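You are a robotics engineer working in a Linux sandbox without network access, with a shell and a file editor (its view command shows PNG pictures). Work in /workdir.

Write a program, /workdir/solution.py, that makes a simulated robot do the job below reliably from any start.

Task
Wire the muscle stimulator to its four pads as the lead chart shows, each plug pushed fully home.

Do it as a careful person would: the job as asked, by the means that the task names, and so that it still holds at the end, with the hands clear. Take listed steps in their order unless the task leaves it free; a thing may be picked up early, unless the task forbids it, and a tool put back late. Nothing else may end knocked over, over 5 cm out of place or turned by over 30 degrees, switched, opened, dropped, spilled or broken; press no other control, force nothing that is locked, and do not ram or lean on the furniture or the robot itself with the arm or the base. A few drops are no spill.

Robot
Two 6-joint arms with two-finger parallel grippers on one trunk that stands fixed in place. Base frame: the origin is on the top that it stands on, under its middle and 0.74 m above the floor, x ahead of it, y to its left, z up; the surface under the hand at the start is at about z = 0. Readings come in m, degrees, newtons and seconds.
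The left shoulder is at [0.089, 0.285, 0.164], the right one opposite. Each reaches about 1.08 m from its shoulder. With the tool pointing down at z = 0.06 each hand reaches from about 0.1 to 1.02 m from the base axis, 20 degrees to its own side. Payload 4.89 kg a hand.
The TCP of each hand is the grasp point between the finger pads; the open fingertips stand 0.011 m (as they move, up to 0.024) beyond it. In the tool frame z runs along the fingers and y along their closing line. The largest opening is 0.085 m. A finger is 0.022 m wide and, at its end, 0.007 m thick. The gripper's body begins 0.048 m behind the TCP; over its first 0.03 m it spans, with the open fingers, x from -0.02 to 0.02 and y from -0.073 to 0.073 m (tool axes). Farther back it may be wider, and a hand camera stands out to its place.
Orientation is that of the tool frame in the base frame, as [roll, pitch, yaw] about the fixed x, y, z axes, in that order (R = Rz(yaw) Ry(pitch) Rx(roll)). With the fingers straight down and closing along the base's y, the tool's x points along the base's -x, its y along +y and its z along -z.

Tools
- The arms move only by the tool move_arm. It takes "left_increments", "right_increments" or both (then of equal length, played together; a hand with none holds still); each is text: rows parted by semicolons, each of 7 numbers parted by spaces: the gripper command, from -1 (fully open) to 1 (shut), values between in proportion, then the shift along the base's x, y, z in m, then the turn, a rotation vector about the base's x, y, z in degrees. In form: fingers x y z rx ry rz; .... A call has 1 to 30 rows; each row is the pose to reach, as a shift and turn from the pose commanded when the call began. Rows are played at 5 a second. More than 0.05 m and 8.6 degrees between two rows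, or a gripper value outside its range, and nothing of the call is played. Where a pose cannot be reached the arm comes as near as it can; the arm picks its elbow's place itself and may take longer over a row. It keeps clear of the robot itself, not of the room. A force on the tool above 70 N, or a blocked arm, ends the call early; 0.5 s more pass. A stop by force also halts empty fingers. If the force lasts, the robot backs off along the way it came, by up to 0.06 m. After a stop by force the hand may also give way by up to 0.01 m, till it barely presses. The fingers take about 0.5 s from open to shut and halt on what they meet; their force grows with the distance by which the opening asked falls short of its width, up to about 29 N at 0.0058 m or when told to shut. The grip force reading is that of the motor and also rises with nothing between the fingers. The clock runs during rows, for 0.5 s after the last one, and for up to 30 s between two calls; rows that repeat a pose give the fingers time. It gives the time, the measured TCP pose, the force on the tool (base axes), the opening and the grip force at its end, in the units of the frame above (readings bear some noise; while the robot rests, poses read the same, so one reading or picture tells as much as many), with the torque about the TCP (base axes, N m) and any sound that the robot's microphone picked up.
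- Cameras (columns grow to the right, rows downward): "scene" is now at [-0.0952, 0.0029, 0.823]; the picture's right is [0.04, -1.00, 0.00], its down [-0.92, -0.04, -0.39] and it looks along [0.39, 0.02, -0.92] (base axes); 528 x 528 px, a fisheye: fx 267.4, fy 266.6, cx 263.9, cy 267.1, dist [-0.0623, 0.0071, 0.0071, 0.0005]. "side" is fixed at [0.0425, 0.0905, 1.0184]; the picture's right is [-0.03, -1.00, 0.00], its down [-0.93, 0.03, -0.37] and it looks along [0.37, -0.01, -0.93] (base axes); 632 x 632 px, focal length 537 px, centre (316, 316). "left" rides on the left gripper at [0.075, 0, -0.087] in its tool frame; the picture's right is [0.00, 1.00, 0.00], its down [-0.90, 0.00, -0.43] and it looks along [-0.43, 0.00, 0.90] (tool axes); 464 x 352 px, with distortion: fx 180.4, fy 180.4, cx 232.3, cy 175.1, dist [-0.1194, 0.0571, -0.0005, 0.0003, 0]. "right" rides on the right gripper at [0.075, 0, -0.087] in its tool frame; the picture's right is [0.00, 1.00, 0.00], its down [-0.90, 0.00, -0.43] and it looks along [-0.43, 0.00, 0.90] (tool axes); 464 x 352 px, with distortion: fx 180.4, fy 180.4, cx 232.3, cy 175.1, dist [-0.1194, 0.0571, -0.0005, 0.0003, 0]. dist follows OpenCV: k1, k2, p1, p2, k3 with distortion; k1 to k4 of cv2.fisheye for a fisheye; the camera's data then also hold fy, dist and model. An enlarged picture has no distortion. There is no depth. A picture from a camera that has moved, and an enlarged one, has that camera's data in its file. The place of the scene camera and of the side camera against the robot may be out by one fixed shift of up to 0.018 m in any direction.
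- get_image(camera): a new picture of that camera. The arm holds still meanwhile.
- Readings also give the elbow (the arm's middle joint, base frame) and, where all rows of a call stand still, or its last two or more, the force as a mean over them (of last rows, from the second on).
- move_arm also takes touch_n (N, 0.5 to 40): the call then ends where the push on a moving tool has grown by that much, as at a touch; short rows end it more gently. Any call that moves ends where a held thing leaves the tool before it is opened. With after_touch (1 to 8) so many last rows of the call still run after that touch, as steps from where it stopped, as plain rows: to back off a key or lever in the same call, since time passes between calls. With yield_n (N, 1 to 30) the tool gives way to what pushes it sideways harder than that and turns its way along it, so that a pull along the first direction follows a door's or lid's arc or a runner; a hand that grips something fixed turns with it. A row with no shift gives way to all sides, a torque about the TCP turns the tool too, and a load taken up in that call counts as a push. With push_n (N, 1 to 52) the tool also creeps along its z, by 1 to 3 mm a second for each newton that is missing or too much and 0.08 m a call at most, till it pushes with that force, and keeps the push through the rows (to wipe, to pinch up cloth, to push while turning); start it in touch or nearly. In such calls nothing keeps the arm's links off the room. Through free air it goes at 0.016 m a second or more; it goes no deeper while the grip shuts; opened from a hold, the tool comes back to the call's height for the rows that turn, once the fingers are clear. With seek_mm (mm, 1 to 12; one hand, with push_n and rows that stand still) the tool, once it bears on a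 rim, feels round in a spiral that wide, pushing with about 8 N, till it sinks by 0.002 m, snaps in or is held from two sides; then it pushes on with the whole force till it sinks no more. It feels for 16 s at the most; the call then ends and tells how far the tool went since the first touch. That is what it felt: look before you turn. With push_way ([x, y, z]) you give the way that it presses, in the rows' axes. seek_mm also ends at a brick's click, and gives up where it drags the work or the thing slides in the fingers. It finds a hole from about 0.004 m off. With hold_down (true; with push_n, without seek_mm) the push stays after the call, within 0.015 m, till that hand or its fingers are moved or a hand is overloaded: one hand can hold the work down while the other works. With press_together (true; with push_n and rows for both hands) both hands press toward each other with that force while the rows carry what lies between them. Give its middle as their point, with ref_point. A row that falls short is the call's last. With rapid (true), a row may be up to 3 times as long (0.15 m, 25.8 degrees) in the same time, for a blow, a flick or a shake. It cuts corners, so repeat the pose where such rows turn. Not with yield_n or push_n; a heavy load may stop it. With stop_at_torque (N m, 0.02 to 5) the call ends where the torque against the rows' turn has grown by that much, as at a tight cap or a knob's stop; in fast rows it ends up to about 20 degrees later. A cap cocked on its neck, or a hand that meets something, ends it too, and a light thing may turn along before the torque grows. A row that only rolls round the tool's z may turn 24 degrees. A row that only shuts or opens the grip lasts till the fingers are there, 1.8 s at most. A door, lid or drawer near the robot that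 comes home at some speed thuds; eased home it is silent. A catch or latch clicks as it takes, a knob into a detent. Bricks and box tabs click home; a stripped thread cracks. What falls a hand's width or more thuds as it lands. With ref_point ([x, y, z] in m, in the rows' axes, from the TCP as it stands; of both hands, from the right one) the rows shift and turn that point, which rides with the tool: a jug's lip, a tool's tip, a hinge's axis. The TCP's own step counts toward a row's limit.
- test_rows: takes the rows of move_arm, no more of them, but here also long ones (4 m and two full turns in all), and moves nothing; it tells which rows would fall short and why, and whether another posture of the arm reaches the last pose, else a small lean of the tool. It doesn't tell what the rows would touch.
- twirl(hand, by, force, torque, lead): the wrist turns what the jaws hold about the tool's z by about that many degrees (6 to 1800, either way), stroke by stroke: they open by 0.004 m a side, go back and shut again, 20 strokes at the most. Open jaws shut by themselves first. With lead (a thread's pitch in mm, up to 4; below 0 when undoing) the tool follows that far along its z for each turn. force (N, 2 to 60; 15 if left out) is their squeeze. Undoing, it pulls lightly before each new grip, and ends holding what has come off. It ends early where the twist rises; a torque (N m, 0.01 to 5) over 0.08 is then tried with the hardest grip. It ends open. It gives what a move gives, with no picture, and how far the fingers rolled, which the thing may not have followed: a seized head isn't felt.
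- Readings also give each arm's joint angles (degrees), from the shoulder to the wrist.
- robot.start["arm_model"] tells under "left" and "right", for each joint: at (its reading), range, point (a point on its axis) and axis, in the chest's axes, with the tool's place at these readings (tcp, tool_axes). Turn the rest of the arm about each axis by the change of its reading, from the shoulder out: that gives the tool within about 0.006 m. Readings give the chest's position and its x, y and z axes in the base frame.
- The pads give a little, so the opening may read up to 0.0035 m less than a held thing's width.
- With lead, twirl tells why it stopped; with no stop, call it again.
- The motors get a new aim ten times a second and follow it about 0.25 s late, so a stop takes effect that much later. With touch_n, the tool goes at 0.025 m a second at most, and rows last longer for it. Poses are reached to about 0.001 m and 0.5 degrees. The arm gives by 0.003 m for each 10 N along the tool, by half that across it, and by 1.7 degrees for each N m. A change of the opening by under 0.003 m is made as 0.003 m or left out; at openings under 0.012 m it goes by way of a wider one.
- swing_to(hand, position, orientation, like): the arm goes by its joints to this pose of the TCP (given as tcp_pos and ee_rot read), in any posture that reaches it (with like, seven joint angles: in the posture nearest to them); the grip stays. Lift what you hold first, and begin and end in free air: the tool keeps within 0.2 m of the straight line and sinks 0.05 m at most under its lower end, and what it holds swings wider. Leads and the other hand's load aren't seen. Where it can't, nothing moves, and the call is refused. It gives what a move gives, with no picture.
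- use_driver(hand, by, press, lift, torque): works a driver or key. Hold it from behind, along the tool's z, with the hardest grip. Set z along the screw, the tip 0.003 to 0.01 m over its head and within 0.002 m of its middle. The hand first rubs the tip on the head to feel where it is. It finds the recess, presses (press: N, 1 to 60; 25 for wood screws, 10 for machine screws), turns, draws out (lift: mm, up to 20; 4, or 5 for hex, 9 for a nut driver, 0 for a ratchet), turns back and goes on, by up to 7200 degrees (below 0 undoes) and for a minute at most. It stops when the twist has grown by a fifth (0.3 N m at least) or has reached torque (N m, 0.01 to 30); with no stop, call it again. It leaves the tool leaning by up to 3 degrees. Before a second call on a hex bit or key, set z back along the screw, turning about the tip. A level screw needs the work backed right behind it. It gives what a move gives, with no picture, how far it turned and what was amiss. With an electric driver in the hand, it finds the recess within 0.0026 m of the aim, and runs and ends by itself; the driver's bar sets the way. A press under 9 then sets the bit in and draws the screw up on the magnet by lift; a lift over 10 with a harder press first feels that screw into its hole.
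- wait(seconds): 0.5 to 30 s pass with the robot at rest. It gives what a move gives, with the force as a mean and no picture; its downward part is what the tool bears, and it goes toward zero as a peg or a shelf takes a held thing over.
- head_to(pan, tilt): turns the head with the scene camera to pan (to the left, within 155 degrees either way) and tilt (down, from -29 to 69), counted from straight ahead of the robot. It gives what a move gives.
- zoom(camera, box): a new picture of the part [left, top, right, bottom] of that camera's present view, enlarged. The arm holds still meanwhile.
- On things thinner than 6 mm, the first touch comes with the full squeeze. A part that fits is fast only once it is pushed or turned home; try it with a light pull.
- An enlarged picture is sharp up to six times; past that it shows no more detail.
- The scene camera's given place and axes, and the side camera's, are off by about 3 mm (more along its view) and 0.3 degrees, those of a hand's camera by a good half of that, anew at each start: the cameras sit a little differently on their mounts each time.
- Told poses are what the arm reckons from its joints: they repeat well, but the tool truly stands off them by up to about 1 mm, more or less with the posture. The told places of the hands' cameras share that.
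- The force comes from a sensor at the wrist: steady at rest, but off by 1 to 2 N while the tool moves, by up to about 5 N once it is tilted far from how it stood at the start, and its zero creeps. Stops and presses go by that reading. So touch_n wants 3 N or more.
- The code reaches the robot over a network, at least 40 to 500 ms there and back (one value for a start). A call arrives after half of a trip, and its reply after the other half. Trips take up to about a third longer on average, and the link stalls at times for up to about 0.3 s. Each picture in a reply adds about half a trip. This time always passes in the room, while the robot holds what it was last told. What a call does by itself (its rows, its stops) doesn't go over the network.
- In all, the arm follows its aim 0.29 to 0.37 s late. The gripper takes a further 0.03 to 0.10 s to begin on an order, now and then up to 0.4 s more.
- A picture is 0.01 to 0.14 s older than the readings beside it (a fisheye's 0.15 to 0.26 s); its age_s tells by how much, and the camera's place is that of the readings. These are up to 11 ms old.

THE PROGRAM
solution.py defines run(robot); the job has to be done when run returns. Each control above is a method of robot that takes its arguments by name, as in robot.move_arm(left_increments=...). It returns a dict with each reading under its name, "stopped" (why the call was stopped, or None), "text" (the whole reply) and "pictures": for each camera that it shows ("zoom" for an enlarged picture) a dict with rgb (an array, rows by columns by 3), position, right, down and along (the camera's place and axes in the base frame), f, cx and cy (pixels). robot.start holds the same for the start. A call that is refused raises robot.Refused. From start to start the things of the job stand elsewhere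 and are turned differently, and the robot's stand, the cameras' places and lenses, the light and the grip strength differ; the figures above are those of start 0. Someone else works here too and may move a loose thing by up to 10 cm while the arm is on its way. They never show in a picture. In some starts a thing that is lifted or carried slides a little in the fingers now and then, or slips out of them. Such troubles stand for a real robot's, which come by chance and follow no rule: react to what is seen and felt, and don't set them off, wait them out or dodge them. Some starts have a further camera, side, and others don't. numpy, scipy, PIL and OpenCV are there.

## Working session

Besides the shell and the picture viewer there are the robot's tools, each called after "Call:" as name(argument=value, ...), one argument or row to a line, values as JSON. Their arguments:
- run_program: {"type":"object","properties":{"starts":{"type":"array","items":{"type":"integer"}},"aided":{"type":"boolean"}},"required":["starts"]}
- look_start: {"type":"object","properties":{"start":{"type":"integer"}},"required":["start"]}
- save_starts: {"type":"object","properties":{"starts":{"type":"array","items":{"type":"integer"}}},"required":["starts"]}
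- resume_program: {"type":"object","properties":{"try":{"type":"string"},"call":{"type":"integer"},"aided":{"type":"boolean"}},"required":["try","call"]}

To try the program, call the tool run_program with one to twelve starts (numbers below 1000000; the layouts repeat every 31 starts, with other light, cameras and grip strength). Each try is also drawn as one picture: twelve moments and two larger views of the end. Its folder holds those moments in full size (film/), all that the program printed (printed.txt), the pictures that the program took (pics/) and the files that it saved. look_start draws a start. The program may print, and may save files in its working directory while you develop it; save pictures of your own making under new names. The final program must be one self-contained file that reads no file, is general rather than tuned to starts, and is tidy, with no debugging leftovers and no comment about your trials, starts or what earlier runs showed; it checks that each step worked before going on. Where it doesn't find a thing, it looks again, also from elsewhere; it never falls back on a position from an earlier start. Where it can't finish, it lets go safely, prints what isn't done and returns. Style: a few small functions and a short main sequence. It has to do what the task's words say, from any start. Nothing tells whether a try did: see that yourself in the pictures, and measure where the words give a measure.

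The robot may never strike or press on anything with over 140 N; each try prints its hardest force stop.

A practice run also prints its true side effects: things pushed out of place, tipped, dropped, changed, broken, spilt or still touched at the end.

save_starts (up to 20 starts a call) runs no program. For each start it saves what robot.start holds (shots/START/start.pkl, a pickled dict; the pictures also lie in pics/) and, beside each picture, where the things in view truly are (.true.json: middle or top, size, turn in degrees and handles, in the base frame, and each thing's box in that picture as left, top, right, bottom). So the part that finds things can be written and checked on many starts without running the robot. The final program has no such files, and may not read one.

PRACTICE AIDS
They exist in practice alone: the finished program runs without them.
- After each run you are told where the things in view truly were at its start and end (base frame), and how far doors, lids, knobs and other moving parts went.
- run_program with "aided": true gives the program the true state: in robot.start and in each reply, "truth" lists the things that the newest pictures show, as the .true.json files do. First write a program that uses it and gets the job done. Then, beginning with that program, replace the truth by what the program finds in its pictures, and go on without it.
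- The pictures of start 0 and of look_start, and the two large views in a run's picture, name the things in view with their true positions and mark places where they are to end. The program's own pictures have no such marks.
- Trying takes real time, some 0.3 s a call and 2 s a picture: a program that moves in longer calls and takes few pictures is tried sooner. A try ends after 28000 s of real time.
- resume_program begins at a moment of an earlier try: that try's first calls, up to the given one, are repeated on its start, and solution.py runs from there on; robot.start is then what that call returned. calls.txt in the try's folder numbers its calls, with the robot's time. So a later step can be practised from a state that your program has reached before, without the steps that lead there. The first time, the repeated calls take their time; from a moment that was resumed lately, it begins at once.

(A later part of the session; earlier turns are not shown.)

```bash
cd /workdir && cat src/p4_plugs.py
```

```text
# ---------------------------------------------------------------- taking a plug

GAPE = 0.026
LEANS = {'pad': (48, 42, 55, 36), 'output': (7, 16, -5, -12, -20)}


def tool_axes(way, across, lean):
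    """Tool axes with the fingers leaning from 'across' toward 'way', and the camera on that side."""
    way, side, across = plug_axes(way, across).T
    z = np.sin(np.radians(lean)) * way + np.cos(np.radians(lean)) * across
    return np.c_[np.cross(side, z), side, z]


def grasp_pose(spot, lean, behind, height):
    """TCP pose with the pads' lowest corner at this height, this far behind a spot on the table."""
    R = tool_axes(heading(spot[3]), -UP, lean)
    corner = at_height(spot[:2], height) - behind * heading(spot[3])
    return corner - R @ [-PAD_HALF * np.sign(lean), 0, FINGERTIP], R


def plug_grasp(plug, lean):
    """TCP pose that takes a lying plug by the rear part of its body."""
    rise, slope = PLUG_RADIUS - 0.0004, np.radians(abs(lean))
    span = min(rise / np.tan(slope), 2 * PAD_HALF * np.cos(slope)) - rise * np.tan(slope)
    return grasp_pose(plug, lean, 0.006 + max(-lean / 2000, 0) + np.sign(lean) * span / 2, 0.0004)


def planned_hold(lean):
    """The middle and the axis, in the tool frame, of a plug taken with this lean."""
    p, R = plug_grasp(np.zeros(4), lean)
    return (PLUG_RADIUS * UP - p) @ R, X @ R


def in_base(pose, hold):
    return pose[0] + pose[1] @ hold[0], pose[1] @ hold[1]


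def backed(pose, distance):
    return shifted(pose, -distance * pose[1][:, 2])


def grasp_room(scene, hand, colour, grasp, opening, own):
    """The least gap round the hand as it comes down on a lead, leaving out that lead within this half width."""
    gaps = [room(scene, hand, *(backed(grasp, distance) for distance in (0, 0.045, 0.09)))]
    for other, marks in scene.marks.items():
        x, y, z = ((at_height(marks, 0.003) - grasp[0]) @ grasp[1]).T
        apart = np.max([abs(x) - PAD_HALF, abs(y) - opening / 2 - 0.007, z - FINGERTIP], 0)
        gaps.append(0.004 + 3 * apart[(abs(y) > own) | (other != colour)].min(initial=1))
    return min(gaps)


def plug_room(scene, lead, plug, hand, lean, own=0.011):
    return grasp_room(scene, hand, lead.colour, plug_grasp(plug, lean), GAPE, own)


def usable_grips(scene, lead, end):
    """(cost, hand, lean of the fingers) for each way in which this end can be put in."""
    grips = []
    for hand, (rank, lean) in product(MIRROR, enumerate(LEANS[end])):
        if choice := choose_across(scene, lead, end, hand, planned_hold(lean)):
            grips.append((0.002 * rank + choice[1], hand, lean))
    if not grips:
        raise Trouble(f'its {end} is out of reach')
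    return grips


def setbacks_at(lead, spot):
    return sum(near(spot, [other], 0.025) for other in lead.setbacks)


def lies_well(scene, lead):
    """Whether a loose lead lies near its pad, under nothing and with nothing tall in between."""
    marks, hole = scene.marks[lead.colour], scene.hole(lead, 'pad')[0]
    if len(scene.plugs[lead.colour]) < 2 or not near(np.array(scene.plugs[lead.colour]), [hole], 0.47).all():
        return False
    tall = np.vstack([scene.clutter, footprint(scene.poses['output'], CASE)[:, :2]])
    return lead.moved or not (near(np.linspace(marks[::10], hole[:2], 20), tall, 0.012).any()
                              or near(marks, footprint(scene.poses['pad'], BOARD), 0.005).any())


def choose_plug(scene, lead, grips):
    """(plug, hand, lean) for the lead's next end, such that a loose second plug can be taken after it; or None."""
    plugs, end = scene.plugs[lead.colour], lead.undone()[0]
    if not lead.seated and not lies_well(scene, lead):
        return None

    def gap(option):
        second = [max(plug_room(scene, lead, other, *grip[1:], 1) for grip in grips['output'])
                  for other in plugs if other is not option[0]]
        return min([plug_room(scene, lead, *option)] + [max(gap, 0.003) if lead.moved else gap for gap in second])
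    return best_of([(cost + distance_to(plug, [scene.hole(lead, end)[0]]) / 1000 + 0.004 * setbacks_at(lead, plug),
                     (plug, hand, lean))
                    for plug in plugs for cost, hand, lean in grips[end] if setbacks_at(lead, plug) < 2], gap)


def sight(arm, colour, spot, z, finder):
    """Of the poses that the finder picks out in the hand camera's view, the one most like this spot."""
    step = 0.001
    xy = grid(spot[:2] - 0.06, spot[:2] + 0.06, step)
    view = top_view([arm.look(at_height(spot[:2], z), 2.2)], at_height(xy, z))
    found = [other for other in finder(lead_mask(view, colour, step), xy, step, spot[3] + np.arange(-30, 31, 3))
             if near(other, [spot], 0.03)]
    if not found:
        raise Trouble(f'the {colour} lead is not where it was')
    return min(found, key=lambda other: np.linalg.norm(other[:2] - spot[:2]) + abs(other[3] - spot[3]) / 2000)


def come_down(arm, scene, grasp):
    """Lower the open fingers to a grasp on the table, feeling for anything beneath them."""
    if clearance(scene, arm.hand, grasp) < -0.012:
        raise Trouble('there is no room for the hand')
    arm.go(shifted(backed(grasp, 0.012), 0.01 * UP), 0.03)
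    arm.play(straight(arm.told, grasp, 0.004), touch_n=6)
    if np.linalg.norm(arm.pose[0] - grasp[0]) > 0.0028:
        raise Trouble('something lies in the way of the fingers')


def pick_plug(arm, scene, colour, plug, lean):
    """Pick a plug off the table; gives its middle and axis in the tool frame."""
    arm.opening = GAPE
    travel(arm, scene, backed(plug_grasp(plug, lean), 0.09))
    plug = sight(arm, colour, plug, PLUG_RADIUS, find_plugs)
    come_down(arm, scene, plug_grasp(plug, lean))
    middle = at_height(plug[:2], PLUG_RADIUS)
    middle, axis = fit_plug(arm.look(middle, 4.5), colour, middle, heading(plug[3]), (0.003, 0.003, 0.003, 5, 3))
    sag = turn(Y, 0.5 + lean / 20)  # The weight of the cord turns the plug a little in the fingers.
    hold = (middle - arm.pose[0]) @ arm.pose[1] * [1, 0, 1], sag @ unit(axis @ arm.pose[1] * [1, 0, 1])
    DEBUG.append(('hold', *hold))
    arm.take()
    arm.go(shifted(arm.told, 0.08 * UP), 0.02)
    return check_hold(arm, colour, hold)


def check_hold(arm, colour, hold):
    """How the plug sits in the fingers now."""
    if not 0.009 < arm.width < 0.0135:
        raise Trouble(f'the {colour} plug is not in the fingers')
    pic = arm.look(in_base(arm.pose, hold)[0] + 0.003 * arm.pose[1] @ hold[1], 4.5)
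    hold = hold[0] * [1, 0, 1] + finger_middle(pic, arm.pose, arm.width) * Y, hold[1]
    middle, axis = in_base(arm.pose, hold)
    slid = (fit_plug(pic, colour, middle, axis, (0.004, 0.001, 0.0002, 0.1, 0.1))[0] - middle) @ axis
    return hold[0] + slid * hold[1], hold[1]


def let_go(arm, opening=GAPE):
    arm.grip(opening)
    arm.taken_at, clear = None, backed(arm.told, 0.04)
    arm.play(straight(arm.told, clear, 0.02) + straight(clear, shifted(clear, 0.06 * UP), 0.03))


# ---------------------------------------------------------------- plugging in

MISSES = (0, 0), (0, 1.6), (0, -1.6), (1.5, 0), (-1.5, 0), (0, 3.2), (0, -3.2)


def entry_pose(hold, hole, way, across, depth):
    """TCP pose that puts the held pin's tip this deep into a hole, with the fingers leaning to 'across'."""
    R = plug_axes(way, across) @ plug_axes(hold[1], UP).T
    return hole + (depth - PIN - BODY / 2) * way - R @ hold[0], R


def viewpoints(hold, end, hole, way, across):
    """Poses from which the hand camera takes in the whole thing, and from which it aims."""
    pose = entry_pose(hold, hole, way, across, 0)
    if end == 'pad':
        return shifted(pose, 0.13 * UP - 0.06 * across), shifted(pose, 0.04 * UP)
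    return shifted(pose, 0.05 * way + 0.06 * UP - 0.08 * across), shifted(pose, 0.025 * way + 0.068 * UP)


def stretch(hand, pose):
    """The share of its length that the arm needs for a pose."""
    q = inverse(hand, pose)
    return 9 if q is None else np.cos(np.radians(q[2] / 2))


def brace_options(scene, hand):
    """Costs and poses for pressing on the stimulator with this hand, and the balls that then cover its arm."""
    if hand not in scene.braces:
        found = []
        for v, side, lean, yaw in product((-0.075, 0, 0.075), range(-120, 121, 30), (15, 35, 55, 68), (-90, 0, 90, 180)):
            R = turn(heading(side + 90), lean) @ tool_axes(heading(yaw), -UP, 0)
            pose = placed(scene.poses['output'], [0.025, v, CASE_TOP + 0.02]) - FINGERTIP * R[:, 2], R
            if stretch(hand, pose) < 0.97 and clearance(scene, hand, pose, alone=True) > 0.006:
                found.append((lean / 10000, pose, arm_balls(hand, inverse(hand, pose))))
        scene.braces[hand] = found
    return scene.braces[hand]


def arm_gaps(options, hand, poses):
    """For each of the other arm's options, the room that it leaves this one at these poses."""
    if not options or any(inverse(hand, pose) is None for pose in poses):
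        return np.array([-1])
    ours = np.vstack([arm_balls(hand, inverse(hand, pose)) for pose in poses])
    return gaps_between(np.vstack([balls for *_, balls in options]), ours).reshape(len(options), -1).min(1) - ARMS_APART


def choose_across(scene, lead, end, hand, hold):
    """The way that the fingers lean to at the hole, and its cost; None if they have no room there."""
    hole, way = scene.hole(lead, end)
    if end == 'pad':
        options = [(abs(a - 90) / 30000, heading(a) * MIRROR[hand]) for a in range(-90, 270, 15)]
    else:
        options = [(a ** 2 / 250000, turn(way, a) @ -UP) for a in range(-55, 56, 5)]

    def gap(option):
        poses = [entry_pose(hold, hole, way, option[0], depth) for depth in (-0.012, PIN)]
        views = viewpoints(hold, end, hole, way, option[0])
        least = min(room(scene, hand, *poses, *views), *((0.985 - stretch(hand, pose)) / 3 for pose in (*poses, *views)))
        if end == 'pad' or least < 0:
            return least
        return min(least, arm_gaps(brace_options(scene, OTHER[hand]), hand, poses).max() / 2)
    return best_of([(cost, (across, cost)) for cost, across in options], gap, 0.008, 0)


def locate(scene, end, pic):
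    """Find the board or the stimulator again in a picture; True if it is about where it was."""
    before = scene.poses[end]
    pose = find_flat([pic], end, before[:2] - 0.12, before[:2] + 0.12, before[3] + np.arange(-30, 31, 3), 0.3)
    if pose is None:
        raise Trouble(f'the {THINGS[end]} is not where it was')
    still = np.linalg.norm(pose[:2] - before[:2]) < 0.03 and abs(pose[3] - before[3]) < 10
    scene.poses[end] = fit_flat(pic, end, pose) if still else pose
    scene.map_obstacles()
    return still


def carry(arm, scene, lead, end, hold):
    """Bring the held plug over its hole and find the thing again there; gives the way the fingers lean to."""
    for _ in range(3):
        choice = choose_across(scene, lead, end, arm.hand, hold)
        if choice is None:
            raise Trouble('there is no room to put its plug in')
        goal, via = viewpoints(hold, end, *scene.hole(lead, end), choice[0])[0], []
        if lead.seated and arm.taken_at is not None and np.linalg.norm(goal[0] - arm.told[0]) > 0.2:
            anchor = scene.hole(lead, *lead.seated)[0]
            tops = [(at_height(anchor[:2], z), goal[1]) for z in (0.38, 0.34, 0.3, 0.26, 0.22)]
            via = [top for top in tops if clearance(scene, arm.hand, top) > 0][:1]
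        travel(arm, scene, goal, via, 0.035)
        if locate(scene, end, arm.look(placed(scene.poses[end], 0.04 * UP), 1.25)):
            better = choose_across(scene, lead, end, arm.hand, hold) if end == 'output' else None
            return (better if better and better[0] @ choice[0] > 0.9 else choice)[0]
    raise Trouble(f'the {THINGS[end]} does not keep still')


def depth_of(arm, hold, hole, way):
    middle, axis = in_base(arm.pose, hold)
    return (middle + (BODY / 2 + PIN) * axis - hole) @ way


def take_aim(arm, scene, lead, end, hold, across):
    """Measure the thing from close by; gives its hole and the way in."""
    hole, way = scene.hole(lead, end)
    arm.go(viewpoints(hold, end, hole, way, across)[1], 0.03)
    middle = hole if end == 'pad' else placed(scene.poses[end], [0.01, 0, CASE_TOP])
    scene.poses[end] = fit_flat(arm.look(middle, 2 if end == 'pad' else 1.5), end, scene.poses[end])
    return scene.hole(lead, end)


def brace(scene, hand, way):
    """Set the other hand on the stimulator, in line with this one's push and clear of it."""
    arm, at = scene.arms[OTHER[hand]], scene.arms[hand].pose
    options, braces = [], brace_options(scene, arm.hand)
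    for (cost, pose, _), gap in zip(braces, arm_gaps(braces, hand, [at, shifted(at, 0.01 * way)])):
        aside = np.cross(backed(pose, -FINGERTIP)[0] - at[0], way)[2]
        options.append((cost + 1.5 * aside ** 2, (pose, gap)))
    for _ in range(4):
        choice = best_of(options, lambda option: min(option[1], 0.015 + clearance(scene, arm.hand, backed(option[0], 0.06))),
                         0.025, -0.012)
        if choice is None:
            break
        arm.opening = 0.012
        try:
            travel(arm, scene, backed(choice[0], 0.06))
        except Trouble:
            options = [pair for pair in options if angle_of(pair[1][0][1] @ choice[0][1].T) > 35]
            continue
        arm.bracing = True
        arm.play(straight(arm.told, choice[0], 0.02))
        return arm
    raise Trouble('there is no room to hold the stimulator')


def bear_down(arm, force):
    """Press on the stimulator's top and keep pressing."""
    arm.play([arm.told] * 8, push_n=force, push_way=[0, 0, -1], hold_down=True)
    if arm.force[2] < force / 2:
        raise Trouble(f'the {arm.hand} hand does not bear on the stimulator')


def ease_off(arm):
    """Take the hand off the stimulator; the arm has given way by as much as it pressed."""
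    arm.play(straight(arm.told, shifted(arm.told, (0.0006 * max(arm.force[2], 0) + 0.004) * UP), 0.01))
    arm.play(straight(arm.told, backed(arm.told, 0.06), 0.03))
    arm.bracing = False


def find_hole(arm, hold, hole, way, across):
    """Try the pin lightly at and round the aim; True once it enters."""
    for miss in MISSES:
        aim = hole + plug_axes(way, across)[:, 1:] @ miss / 1000
        arm.follow([entry_pose(hold, aim, way, across, -0.0025)])
        arm.play(straight(arm.told, entry_pose(hold, aim, way, across, 0.007), 0.001), touch_n=6)
        DEBUG.append(('peck', miss, round(float(depth_of(arm, hold, hole, way)) * 1e3, 1), hold))
        if depth_of(arm, hold, hole, way) > 0.0027:
            return True
        arm.follow([entry_pose(hold, aim, way, across, -0.005)])
    return False


def push_home(scene, arm, end, hold, hole, way):
    """Push the entered plug home and let go; where it binds, a new grip lets it set itself straight."""
    helper = brace(scene, arm.hand, way) if end == 'output' else None
    for again, force in enumerate((17, 25, 32)):
        if again:
            arm.grip(0.017)
            arm.grip(0)
        if helper:
            bear_down(helper, 32)
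        left = max(PIN - depth_of(arm, hold, hole, way), 0.002)
        arm.play(straight(arm.told, shifted(arm.told, (left + 0.009) * way), 0.0016), touch_n=force)
        if abs(arm.force @ way) > 6:
            arm.play([shifted(arm.pose, -0.0005 * way)])
        DEBUG.append(('pushed', round(float(depth_of(arm, hold, hole, way)) * 1e3, 1), (in_base(arm.pose, hold)[0] + BODY / 2 * in_base(arm.pose, hold)[1] - hole) @ plug_axes(way, arm.pose[1][:, 2]) * 1e3))
        if depth_of(arm, hold, hole, way) > PIN - 0.001:
            break
    let_go(arm)


def plug_in(scene, lead, plug, hand, lean):
    """Pick up a plug and put it into the lead's next hole."""
    arm, end = scene.arms[hand], lead.undone()[0]
    hold = pick_plug(arm, scene, lead.colour, plug, lean)
    across = carry(arm, scene, lead, end, hold)
    for _ in range(2):
        hole, way = take_aim(arm, scene, lead, end, hold, across)
        hold = check_hold(arm, lead.colour, hold)
        before = entry_pose(hold, hole, way, across, -0.012)
        above = shifted(before, 0.068 * UP * (end == 'output'))
        arm.follow(straight(arm.told, above, 0.03) + straight(above, before, 0.025))
        if find_hole(arm, hold, hole, way, across):
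            lead.seated[end], arm.taken_at = (hand, hold), None
            return push_home(scene, arm, end, hold, hole, way)
        arm.follow([before] + straight(before, above, 0.025))
    raise Trouble(f'the {lead.colour} plug does not enter its hole')


def push_again(scene, lead, end):
    """Take hold of a plug that stands out of its hole, and push it home."""
    hand, hold = lead.seated[end]
    arm = scene.arms[hand]
    arm.opening = GAPE
    across = carry(arm, scene, lead, end, hold)
    hole, way = take_aim(arm, scene, lead, end, hold, across)
    grasp = entry_pose(hold, hole, way, across, PIN - lead.gaps[end])
    arm.go(backed(grasp, 0.04), 0.03)
    arm.go(grasp, 0.005, touch_n=8)
    arm.grip(0)
    if not 0.009 < arm.width < 0.0165:
        raise Trouble(f'the {lead.colour} plug is not in the fingers')
    push_home(scene, arm, end, hold, hole, way)
```

```bash
cd /workdir && cat src/p5_cords.py src/p6_main.py devtail.py build.sh
```

```text
# ---------------------------------------------------------------- moving things out of the way

PINCH = 0.02
FEET = [(SHOULDER * mirror * [1, 1, 0], 0.075) for mirror in MIRROR.values()] + [(0.02 * X, 0.045)]


def pinch_pose(spot, flip, lean, height=0.0):
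    return grasp_pose(spot + [0, 0, 0, flip], lean, 0, height)


def is_plug(scene, lead, spot):
    return any(spot is plug for plug in scene.plugs[lead.colour])


def tip_pose(case, hand, stance, height):
    """TCP pose with one tip of the shut fingers this high over the stimulator's end on this hand's side."""
    side, (twist, lean, roll) = -MIRROR[hand][1], stance
    inward = heading(case[3] - side * 90)
    R = turn(inward, roll) @ turn(np.cross(inward, UP), lean) @ tool_axes(heading(case[3] + twist), -UP, 0)
    tip = R @ [-PAD_HALF * np.sign(R[2, 0].round(2)), -0.007 * np.sign(R[2, 1]), FINGERTIP]
    return placed(case, [0, side * (CASE[3] - 0.01), CASE_TOP + height]) - tip, R


def tip_options(scene, hand):
    """Costs and stances for tipping the stimulator with this hand, and the balls that then cover its arm."""
    found = []
    for stance in product((0, 180), (20, 35, 50), (0, -25, 25)):
        pose = tip_pose(scene.poses['output'], hand, stance, 0.02)
        if min(clearance(scene, hand, shifted(pose, z * UP), alone=True) for z in (0, 0.08)) > 0.002:
            found.append(((stance[1] + abs(stance[2])) / 5000, stance, arm_balls(hand, inverse(hand, pose))))
    return found


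def lifting(hand, grasp, height=0.35):
    """Poses that draw the fingers back from a pinch, then raise them upright and clear of the arm's own base."""
    clear, top, base = backed(grasp, 0.09), at_height(grasp[0][:2], height), SHOULDER * MIRROR[hand]
    top[0] = max(top[0], base[0] + np.sqrt(max(0.27 ** 2 - (top[1] - base[1]) ** 2, 0)))
    upright = tool_axes(np.cross(UP, grasp[1][:, 1]), -UP, 0)
    return straight(grasp, clear, 0.03) + straight(clear, (top, upright), 0.03)


def choose_pinch(scene, lead, places, tipper=None):
    """(hand, spot, stance, step) for taking a lead at one of the (cost, spot, step) places, with room for that step.

    With no step, the lead is to be lifted. If a hand has to tip the stimulator meanwhile, the other one takes the lead and leaves it room.
    """
    hands, tips = ([OTHER[tipper]], tip_options(scene, tipper)) if tipper else (MIRROR, [])
    stances = list(product((0, 180), (0, -20, 20), (0, -20, 20, -35, 35)))
    options = [(cost + (abs(lean) + abs(twist)) / 4000 + 0.004 * (spot[1] * MIRROR[hand][1] > 0.15)
                + 0.02 * setbacks_at(lead, spot), (hand, spot, (flip + twist, lean), step))
               for (cost, spot, step), hand, (flip, twist, lean) in product(places, hands, stances)]

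    def gap(option):
        hand, spot, stance, step = option
        grasp, widths = pinch_pose(spot, *stance), (GAPE, 0.011) if is_plug(scene, lead, spot) else (PINCH, 0.006)
        least = grasp_room(scene, hand, lead.colour, grasp, *widths)
        if least <= -0.002:
            return least
        onward = lifting(hand, grasp)[::-3] if step is None else [shifted(grasp, step)]
        return min(least, room(scene, hand, *onward), 0.008 + arm_gaps(tips, hand, [grasp, *onward]).max() if tipper else 1)
    choice = best_of(options, gap, least=-0.002)
    if choice is None:
        raise Trouble('there is no room to take it')
    return choice


def pinch(arm, scene, lead, spot, stance):
    """Take a lead between the fingertips."""
    arm.opening = GAPE if is_plug(scene, lead, spot) else PINCH
    travel(arm, scene, backed(pinch_pose(spot, *stance), 0.09))
    if is_plug(scene, lead, spot):
        spot = sight(arm, lead.colour, spot, PLUG_RADIUS, find_plugs)
    else:
        spot = sight(arm, lead.colour, spot, 0.0015, lambda *view: find_cord(*view, 0.003))
    come_down(arm, scene, pinch_pose(spot, *stance, -0.001))
    arm.take()
    if not 0.0012 < arm.width < 0.0135:
        raise Trouble('it is not in the fingers')
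    arm.play([shifted(arm.told, 0.005 * UP)])


def pinned_by(scene, lead):
    """The end ('pad', 'output') whose thing may stand on the cord of a lead that lies as it was found; or None."""
    if lead.moved or lead.seated:
        return None
    hidden = scene.cover('output')
    onward = [(spot[:3] + t * heading(spot[3]))[:2] for spot in scene.cords[lead.colour] if near(spot, hidden, 0.025)
              for t in np.linspace(-0.12, 0.12, 25)]
    marks, case = scene.marks[lead.colour], hidden if lead.snags else footprint(scene.poses['output'], CASE)
    if near(np.vstack([marks, *onward]), case, 0.008).any():
        return 'output'
    return 'pad' if near(marks, footprint(scene.poses['pad'], BOARD), 0.008).any() else None


def choose_lift(scene, lead):
    """(hand, spot, stance, place of the nearest loose plug) for lifting a lead.

    It is best taken mid-cord, but close to a loose plug if it is half wired or has to be drawn from under something.
    """
    marks, plugs, pinned = scene.marks[lead.colour], scene.plugs[lead.colour], pinned_by(scene, lead)
    if not len(marks):
        raise Trouble('it is not in view')
    farthest = distance_to(marks, scene.hole(lead, *lead.seated)[:1]).argmax() if lead.seated else marks[:, 0].argmin()
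    ends, places = [placed(plug, 0.005 * X)[:2] for plug in plugs] or [marks[farthest]], []
    for spot in scene.cords[lead.colour] + plugs:
        hang = distance_to(spot, ends)
        if not pinned:
            places.append((abs(hang - (0.09 if lead.seated else CORD / 2)) / 5, spot, None))
        elif hang < 0.13:
            places.append(((abs(hang - 0.04) + abs(spot[1] - scene.poses[pinned][1])) / 5, spot, None))
    tipper = 'right' if marks[:, 1].mean() > scene.poses['output'][1] else 'left'
    hand, spot, stance, _ = choose_pinch(scene, lead, places, tipper if pinned == 'output' else None)
    return hand, spot, stance, min(ends, key=lambda end: distance_to(spot, [end]))


def landings(scene, lead, length):
    """(cost, place) pairs: free places for the plugs of a lead whose cord is laid out along the place's heading."""
    hard = np.vstack([scene.clutter, POST_BALLS[[0, -1], :2]]
                     + [footprint(scene.poses[end], box)[:, :2] for end, (box, _) in SHAPES.items()])
    soft = np.vstack([marks for colour, marks in scene.marks.items() if colour != lead.colour])
    xy = grid((0.12, -0.34), (0.56, 0.3), 0.02).reshape(-1, 2)
    far = distance_to(xy, scene.hole(lead, 'pad')[:1])
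    for yaw in range(-120, 121, 15):
        line = xy[:, None] + np.linspace(-0.035, length + 0.02, 10)[:, None] * heading(yaw)[:2]
        gaps = [distance_to(line, points, 0.1) for points in (hard, soft)]
        plugs, cord = np.minimum(*gaps)[:, :3].min(1), gaps[0].min(1)
        costs = (np.maximum(0.075 - plugs, 0) + np.maximum(0.06 - cord, 0) / 2 + np.maximum(far - 0.25, 0) / 10
                 + np.maximum(0.04 - gaps[1], 0).mean(1) / 3 + abs(yaw) / 30000)
        surveyed = inside(line[..., 0], line[..., 1], (0.07, 0.64, -0.46, 0.5)).all(1)
        for k in np.flatnonzero((plugs > 0.035) & (cord > 0.015) & (far < 0.42) & surveyed):
            yield costs[k], np.r_[xy[k], 0, yaw]


def laying(drop):
    """The hand's way, from the place where a hanging plug is set down, that lays out the cord above it."""
    if drop < 0.35:
        return np.array([[0, 0, drop + 0.04], [drop + 0.02, 0, 0.034]])
    return np.array([[0, 0.03, drop + 0.04], [0.22, 0.03, drop - 0.18], [0.22, -0.03, drop - 0.23], [CORD - drop, -0.03, 0.036]])


def plan_carry(scene, lead, grips, hand, spot, stance, plug):
    """How high to lift a pinched cord, and poses that then carry it and lay it out where its plugs can be taken."""
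    hang, grasp = min(distance_to(spot, [plug]), CORD / 2), pinch_pose(spot, *stance)
    drop = hang if lead.seated else CORD - hang
    tops = [lifting(hand, grasp, z)[-1] for z in (min(drop + 0.21, 0.62), min(drop + 0.15, 0.54), 0.35)]
    top = next((pose for pose in tops if clearance(scene, hand, pose) > 0), tops[-1])
    anchors, steps = [scene.hole(lead, end)[0] for end in lead.seated], laying(drop)
    facing = 180 * int((plug - spot[:2]) @ heading(spot[3] + stance[0])[:2] > 0)
    sides = {90: 0, -90: 0} if hang > 0.15 else {facing: 0, facing - 45: 0.003, facing + 45: 0.003, 90: 0.01, -90: 0.01}

    def poses(option):
        place, side = option
        R = tool_axes(heading(place[3] + side), -UP, 0)
        corners = [top] + [(p, R) for p in placed(place, [[*steps[0, :2], min(top[0][2], 0.54)], *steps])]
        return [pose for a, b in zip(corners, corners[1:]) for pose in straight(a, b, 0.025)]

    def gap(option):
        plugs = [option[0] + [*side * heading(option[0][3] + 90), 180] for side in (-0.025, 0.025)]
        gaps = [[max(room(scene, taker, *(backed(plug_grasp(plug, lean), distance) for distance in (0, 0.09)))
                     for _, taker, lean in sorted(choices)[:4]) for plug in plugs] for choices in grips.values()]
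        if max(gaps[0]) < 0:
            return -1
        path = poses(option)
        slack = [CORD - hang - 0.04 - np.linalg.norm(pose[0] - anchor) for pose in path for anchor in anchors]
        return min(max(np.min(gaps), 0.003), room(scene, hand, *path[::-2]), *slack)
    options = sorted(landings(scene, lead, steps[:, 0].max()), key=lambda pair: pair[0])[:400]
    choice = best_of([(cost + sides[side], (place, side)) for cost, place in options for side in sides], gap)
    if choice is None:
        raise Trouble('there is no free place for it')
    DEBUG.append(('landing', choice, hang))
    return top[0][2], poses(choice)


def tip_up(arm, scene, stroke):
    """Bear on the stimulator's end on this arm's side and draw it outward, so that its other end comes up."""
    options, lifter = tip_options(scene, arm.hand), scene.arms[OTHER[arm.hand]]
    gaps = arm_gaps(options, lifter.hand, [lifter.pose, *lifting(lifter.hand, lifter.pose)[::-3]])
    choice = best_of([(cost, (stance, gap)) for (cost, stance, _), gap in zip(options, gaps)], lambda option: option[1],
                     least=-0.012)
    if choice is None:
        raise Trouble('there is no room to tip the stimulator off it')
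    arm.opening = 0
    travel(arm, scene, tip_pose(scene.poses['output'], arm.hand, choice[0], 0.1), least=-0.012)
    with suppress(Trouble):  # The other hand may hide it.
        locate(scene, 'output', arm.look(placed(scene.poses['output'], 0.04 * UP), 1.25))
    arm.bracing, drag = True, -stroke * MIRROR[arm.hand][1] * heading(scene.poses['output'][3] + 90)
    arm.go(tip_pose(scene.poses['output'], arm.hand, choice[0], 0.02), 0.02)
    bear_down(arm, 52)
    arm.play(straight(arm.told, shifted(arm.told, drag), 0.002))
    return drag


def move_lead(scene, lead, hand, spot, stance, height, path):
    """Lift a lead, feeling whether it snags, and carry it to where its plugs can be taken."""
    arm, helper, tries = scene.arms[hand], scene.arms[OTHER[hand]], min(lead.snags, 2)
    pinned = pinned_by(scene, lead) == 'output'
    pinch(arm, scene, lead, spot, stance)
    drag = tip_up(helper, scene, 0.02 + 0.003 * tries) if pinned else None
    free = arm.play(lifting(hand, arm.told, height), 6, touch_n=5 + tries)
    if not free:
        lead.snags += 1
        arm.play(straight(arm.told, shifted(arm.taken_at, 0.015 * UP), 0.02), touch_n=6)
        let_go(arm, GAPE)
    if pinned:
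        helper.play(straight(helper.told, shifted(helper.told, -0.75 * drag), 0.002))
        ease_off(helper)
        park(helper, scene)
    if not free:
        raise Trouble('it does not come up freely')
    arm.follow(straight(arm.told, path[0], 0.025) + path[1:])
    lead.moved = True
    let_go(arm, GAPE)


def foot_touched(scene, lead):
    """The foot of the robot that a lead lies against or very close to, or None."""
    for foot, radius in FEET:
        if near(scene.marks[lead.colour], scene.shadow(np.linspace(foot, foot + 0.1 * UP, 6)), radius + 0.022).sum() > 5:
            return foot
    return None


def choose_tug(scene, lead):
    """(hand, spot, stance, step) for drawing a lead's cord away from the robot's foot."""
    foot, marks = foot_touched(scene, lead), scene.marks[lead.colour]
    closest = marks[distance_to(marks, [foot]).argmin()]
    return choose_pinch(scene, lead, [
        (distance_to(spot, [closest]) / 5 + abs(veer) / 10000, spot,
         turn(UP, veer) @ unit(spot[:3] - foot) * 0.07 + 0.015 * UP)
        for spot, veer in product(scene.cords[lead.colour], (0, -40, 40)) if near(spot, [closest], 0.17)])


def tug_cord(scene, lead, hand, spot, stance, step):
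    """Draw a wired cord aside, gently enough to leave its plugs in."""
    arm = scene.arms[hand]
    lead.setbacks.append(spot[:2])
    pinch(arm, scene, lead, spot, stance)
    arm.play(straight(arm.told, shifted(arm.told, step), 0.01), touch_n=4)
    let_go(arm, PINCH)


def plan_slide(scene):
    """(hand, pose, stroke) for sliding the stimulator back a little, if no hand fits between it and the robot."""
    case = scene.poses['output']
    way, blockers = heading(case[3]), np.vstack([at_height(scene.clutter, 0), footprint(scene.poses['pad'], BOARD)])
    u, v, _ = ((blockers - case[:3]) @ turn(UP, case[3])).T
    stroke = min(0.245 - distance_to(placed(case, SOCKETS), [foot for foot, _ in FEET]).min(),
                 scene.first.poses['output'][0] + 0.033 - case[0],
                 u[inside(u, v, (CASE[1], 1, CASE[2], CASE[3]))].min(initial=1) - CASE[1] - 0.005)
    if stroke < 0.018:
        return None
    options = []
    for hand, lean, aside, before in product(MIRROR, (12, 5), range(-60, 61, 10), (0.03, 0.022)):
        R = tool_axes(way, turn(way, aside) @ -UP, lean)
        pose = placed(case, [CASE[0] - before, 0, 0.028]) - R @ [PAD_HALF, 0, FINGERTIP], R
        options.append((abs(aside) / 20000 - lean / 3000 - before / 2, (hand, pose, stroke)))
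    return best_of(options, lambda option: room(scene, option[0], option[1], backed(option[1], 0.06)), least=-0.005)


def slide_back(scene, _, hand, pose, stroke):
    """Feel for the stimulator's front with shut fingers, and push it back by this stroke."""
    arm, way = scene.arms[hand], heading(scene.poses['output'][3])
    arm.opening = 0
    travel(arm, scene, backed(pose, 0.06), least=-0.01)
    arm.go(pose, 0.02, touch_n=6)
    if arm.play(straight(arm.told, shifted(arm.told, 0.06 * way), 0.003), touch_n=4):
        raise Trouble('the stimulator is not where it was')
    arm.go(shifted(arm.told, (stroke + 0.002) * (way + 0.1 * UP)), 0.003, touch_n=35)


# ---------------------------------------------------------------- the job

MOST_STEPS = 40


def open_work(scene):
    """The leads that need work, the most urgent first; once all are wired, those that lie against the robot."""
    def urgency(lead):
        marks = scene.marks[lead.colour]
        in_the_way = near(marks, footprint(scene.poses['output'], (-0.18, -0.05, -0.11, 0.11)), 0.005).sum() > 50
        left = not len(marks) or marks[:, 1].mean() > scene.poses['pad'][1] + 0.1
        return (len(lead.setbacks) // 3, not lead.seated, not lead.moved, not pinned_by(scene, lead), not in_the_way,
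                left, lead.output)
    return sorted([lead for lead in scene.leads if lead.undone()]
                  or [lead for lead in scene.leads if foot_touched(scene, lead) is not None], key=urgency)


def plan_step(scene, lead):
    """What to do next for a lead: the place that is concerned, the action and its further arguments."""
    if not lead.undone():
        choice = choose_tug(scene, lead)
        return choice[1], tug_cord, choice
    end, case = lead.undone()[0], scene.poses['output']
    if end in lead.seated:
        return scene.hole(lead, end)[0], push_again, [end]
    if not setbacks_at(lead, case) and (choice := plan_slide(scene)):
        return case, slide_back, choice
    grips = {end: usable_grips(scene, lead, end) for end in THINGS if end not in lead.seated}
    if choice := choose_plug(scene, lead, grips):
        return choice[0], plug_in, choice
    hand, spot, stance, plug = choose_lift(scene, lead)
    DEBUG.append(('pinch', hand, spot, stance, plug, pinned_by(scene, lead)))
    return spot, move_lead, (hand, spot, stance, *plan_carry(scene, lead, grips, hand, spot, stance, plug))


def put_back(arm, scene):
    arm.play(straight(arm.told, shifted(arm.told, 0.03 * UP), 0.02))
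    travel(arm, scene, shifted(arm.taken_at, 0.04 * UP), step=0.03)
    arm.play(straight(arm.told, shifted(arm.taken_at, 0.003 * UP), 0.005), touch_n=6)


def withdraw(scene):
    """Put back what a hand still holds, lift the hands clear and park both arms."""
    arms = sorted(scene.arms.values(), key=lambda arm: not arm.bracing)
    for arm in arms:
        if arm.taken_at is not None and arm.width > 0.001:
            with suppress(Trouble):
                put_back(arm, scene)
        if arm.bracing:
            ease_off(arm)
        elif arm.opening == 0 or arm.pose[0][2] < 0.1:
            let_go(arm)
    for arm in arms + arms:
        if abs(arm.q - PARK).max() > 3:
            with suppress(Trouble):
                park(arm, scene)


def calibrate(head, scene):
    """Correct the head camera's place by where a hand camera sees the board."""
    head.calibrated, lead = True, scene.leads[0]
    _, hand, lean = min(usable_grips(scene, lead, 'pad'))
    try:
        carry(scene.arms[hand], scene, lead, 'pad', planned_hold(lean))
    finally:
        withdraw(scene)
    board = scene.poses['pad']
    if locate(scene, 'pad', head.look(footprint(board, 1.25 * np.array(BOARD)))):
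        head.correct(at_height(board[:2], 0) - scene.poses['pad'][:3])
        DEBUG.append(('shift', head.shift))


def take_step(scene):
    """Do one step for the most urgent lead that allows one."""
    for lead in open_work(scene):
        try:
            place, action, arguments = plan_step(scene, lead)
        except Trouble as trouble:
            print(f'{lead.colour} lead: {trouble}')
            continue
        DEBUG.append(('work', lead.colour, lead.undone(), action.__name__, place, arguments[1:] if action is plug_in else arguments[2:] if action in (slide_back, tug_cord) else ''))
        try:
            action(scene, lead, *arguments)
        except Trouble as trouble:
            print(f'{lead.colour} lead: {trouble}')
            lead.setbacks.append(place[:2])
        return withdraw(scene)
    raise Trouble('no lead can be worked on')


def clear_the_view(arms):
    """Raise the arms that are not parked, then swing them to where they park."""
    arms = [arm for arm in arms.values() if abs(arm.q - PARK).max() > 3]
    for arm in arms:
        arm.opening = GAPE
        arm.play(swung(arm.hand, arm.q, np.r_[arm.q[0], PARK[1:]], 0.045))
    for arm in arms:
        arm.play(swung(arm.hand, arm.q, PARK, 0.045))


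def report(leads):
    """Print what is left undone."""
    ends = [f'the {lead.colour} lead into {f"pad {lead.letter}" if end == "pad" else f"output {lead.output + 1}"}'
            for lead in leads for end in lead.undone()]
    print('Not done:', ', '.join(ends) or ('a cord still lies against the robot' if leads else 'none of the wiring'))


def run(robot):
    arms, head, leads = {hand: Arm(robot, hand) for hand in MIRROR}, Head(robot), []
    pans = [0, 15, -15, 30, 0, 8]
    head.aim(pans.pop(0))
    for _ in range(MOST_STEPS):
        try:
            clear_the_view(arms)
            leads = leads or read_wiring(head)
            scene = survey(head, arms, leads)
            if not head.calibrated:
                calibrate(head, scene)
            elif open_work(scene):
                take_step(scene)
            else:
                return
        except Trouble as trouble:
            print(trouble)
            if not pans:
                break
            head.aim(pans.pop(0))
    report(leads)


# ---- dev wrapper
import pickle, time, sys
np.set_printoptions(precision=4, suppress=True, linewidth=220)
_LOG = open('log.txt', 'w', buffering=1)
class _D(list):
    def append(self, x): print('   ', x, file=_LOG)
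DEBUG = _D()
class _Spy:
    def __init__(s, r): s.r, s.start, s.Refused, s.n, s.calls, s.last, s.t0 = r, r.start, r.Refused, 0, 0, r.start, time.time()
    def __getattr__(s, name):
        def call(**kw):
            out = getattr(s.r, name)(**kw); s.calls += 1
            f = sys._getframe(1); who = []
            while f and len(who) < 4:
                if f.f_code.co_name not in ('play', 'follow', 'go', '<listcomp>', 'call', '<lambda>'): who.append(f.f_code.co_name)
                f = f.f_back
            who = '<'.join(who[:3])
            if name == 'move_arm':
                s.last = out; h = 'left' if 'left_increments' in kw else 'right'
                print(s.calls, f"t{out['t']:.0f}", who, h[0], np.array(out[h+'_tcp_pos']), np.round(out[h+'_ee_rot']).astype(int).tolist(), 'F', out[h+'_wrist_force'], 'w', out[h+'_width'], out[h+'_finger_force'], ('oF '+str(out[OTHER[h]+'_wrist_force'])) if np.abs(out[OTHER[h]+'_wrist_force']).max()>4 else '', [l for l in out['text'].split('\n') if 'sound' in l or 'click' in l or 'thud' in l or 'hear' in l or 'hardest' in l] or '', (out['stopped'] or '')[:90].replace('stopped in ','').replace('the force on the tool changed by as much as was asked','TOUCH'), file=_LOG)
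            elif name == 'zoom':
                pic = out['pictures']['zoom']; s.n += 1
                pickle.dump({'pic': pic, 'who': who, 'cam': kw['camera'], 'truth': out.get('truth'), 'read': {k: v for k, v in s.last.items() if k not in ('pictures', 'truth', 'arm_model')}}, open(f'z{s.n:03d}.pkl', 'wb'))
                print(s.calls, f'z{s.n:03d}', who, kw['camera'], f'real {time.time()-s.t0:.0f}', file=_LOG)
            return out
        return call
_run = globals().get('trial') or run
_print = print
def print(*a, **k):
    _print(*a, **k)
    if 'file' not in k:
        _print('##', *a, file=_LOG); _N.append(1)
        if len(_N) > 14 and _run is _real: raise SystemExit
_N, _real = [], run
def run(robot):
    with suppress(SystemExit): _run(_Spy(robot))
#!/bin/bash
# build.sh [final | trialfile]
cd /workdir
if [ "$1" = final ]; then cat src/p[0-8]*.py | grep -v DEBUG | cat -s > /dev/null; python strip.py; else cat src/p[0-8]*.py $1 devtail.py > solution.py; fi
python -m py_compile solution.py
```

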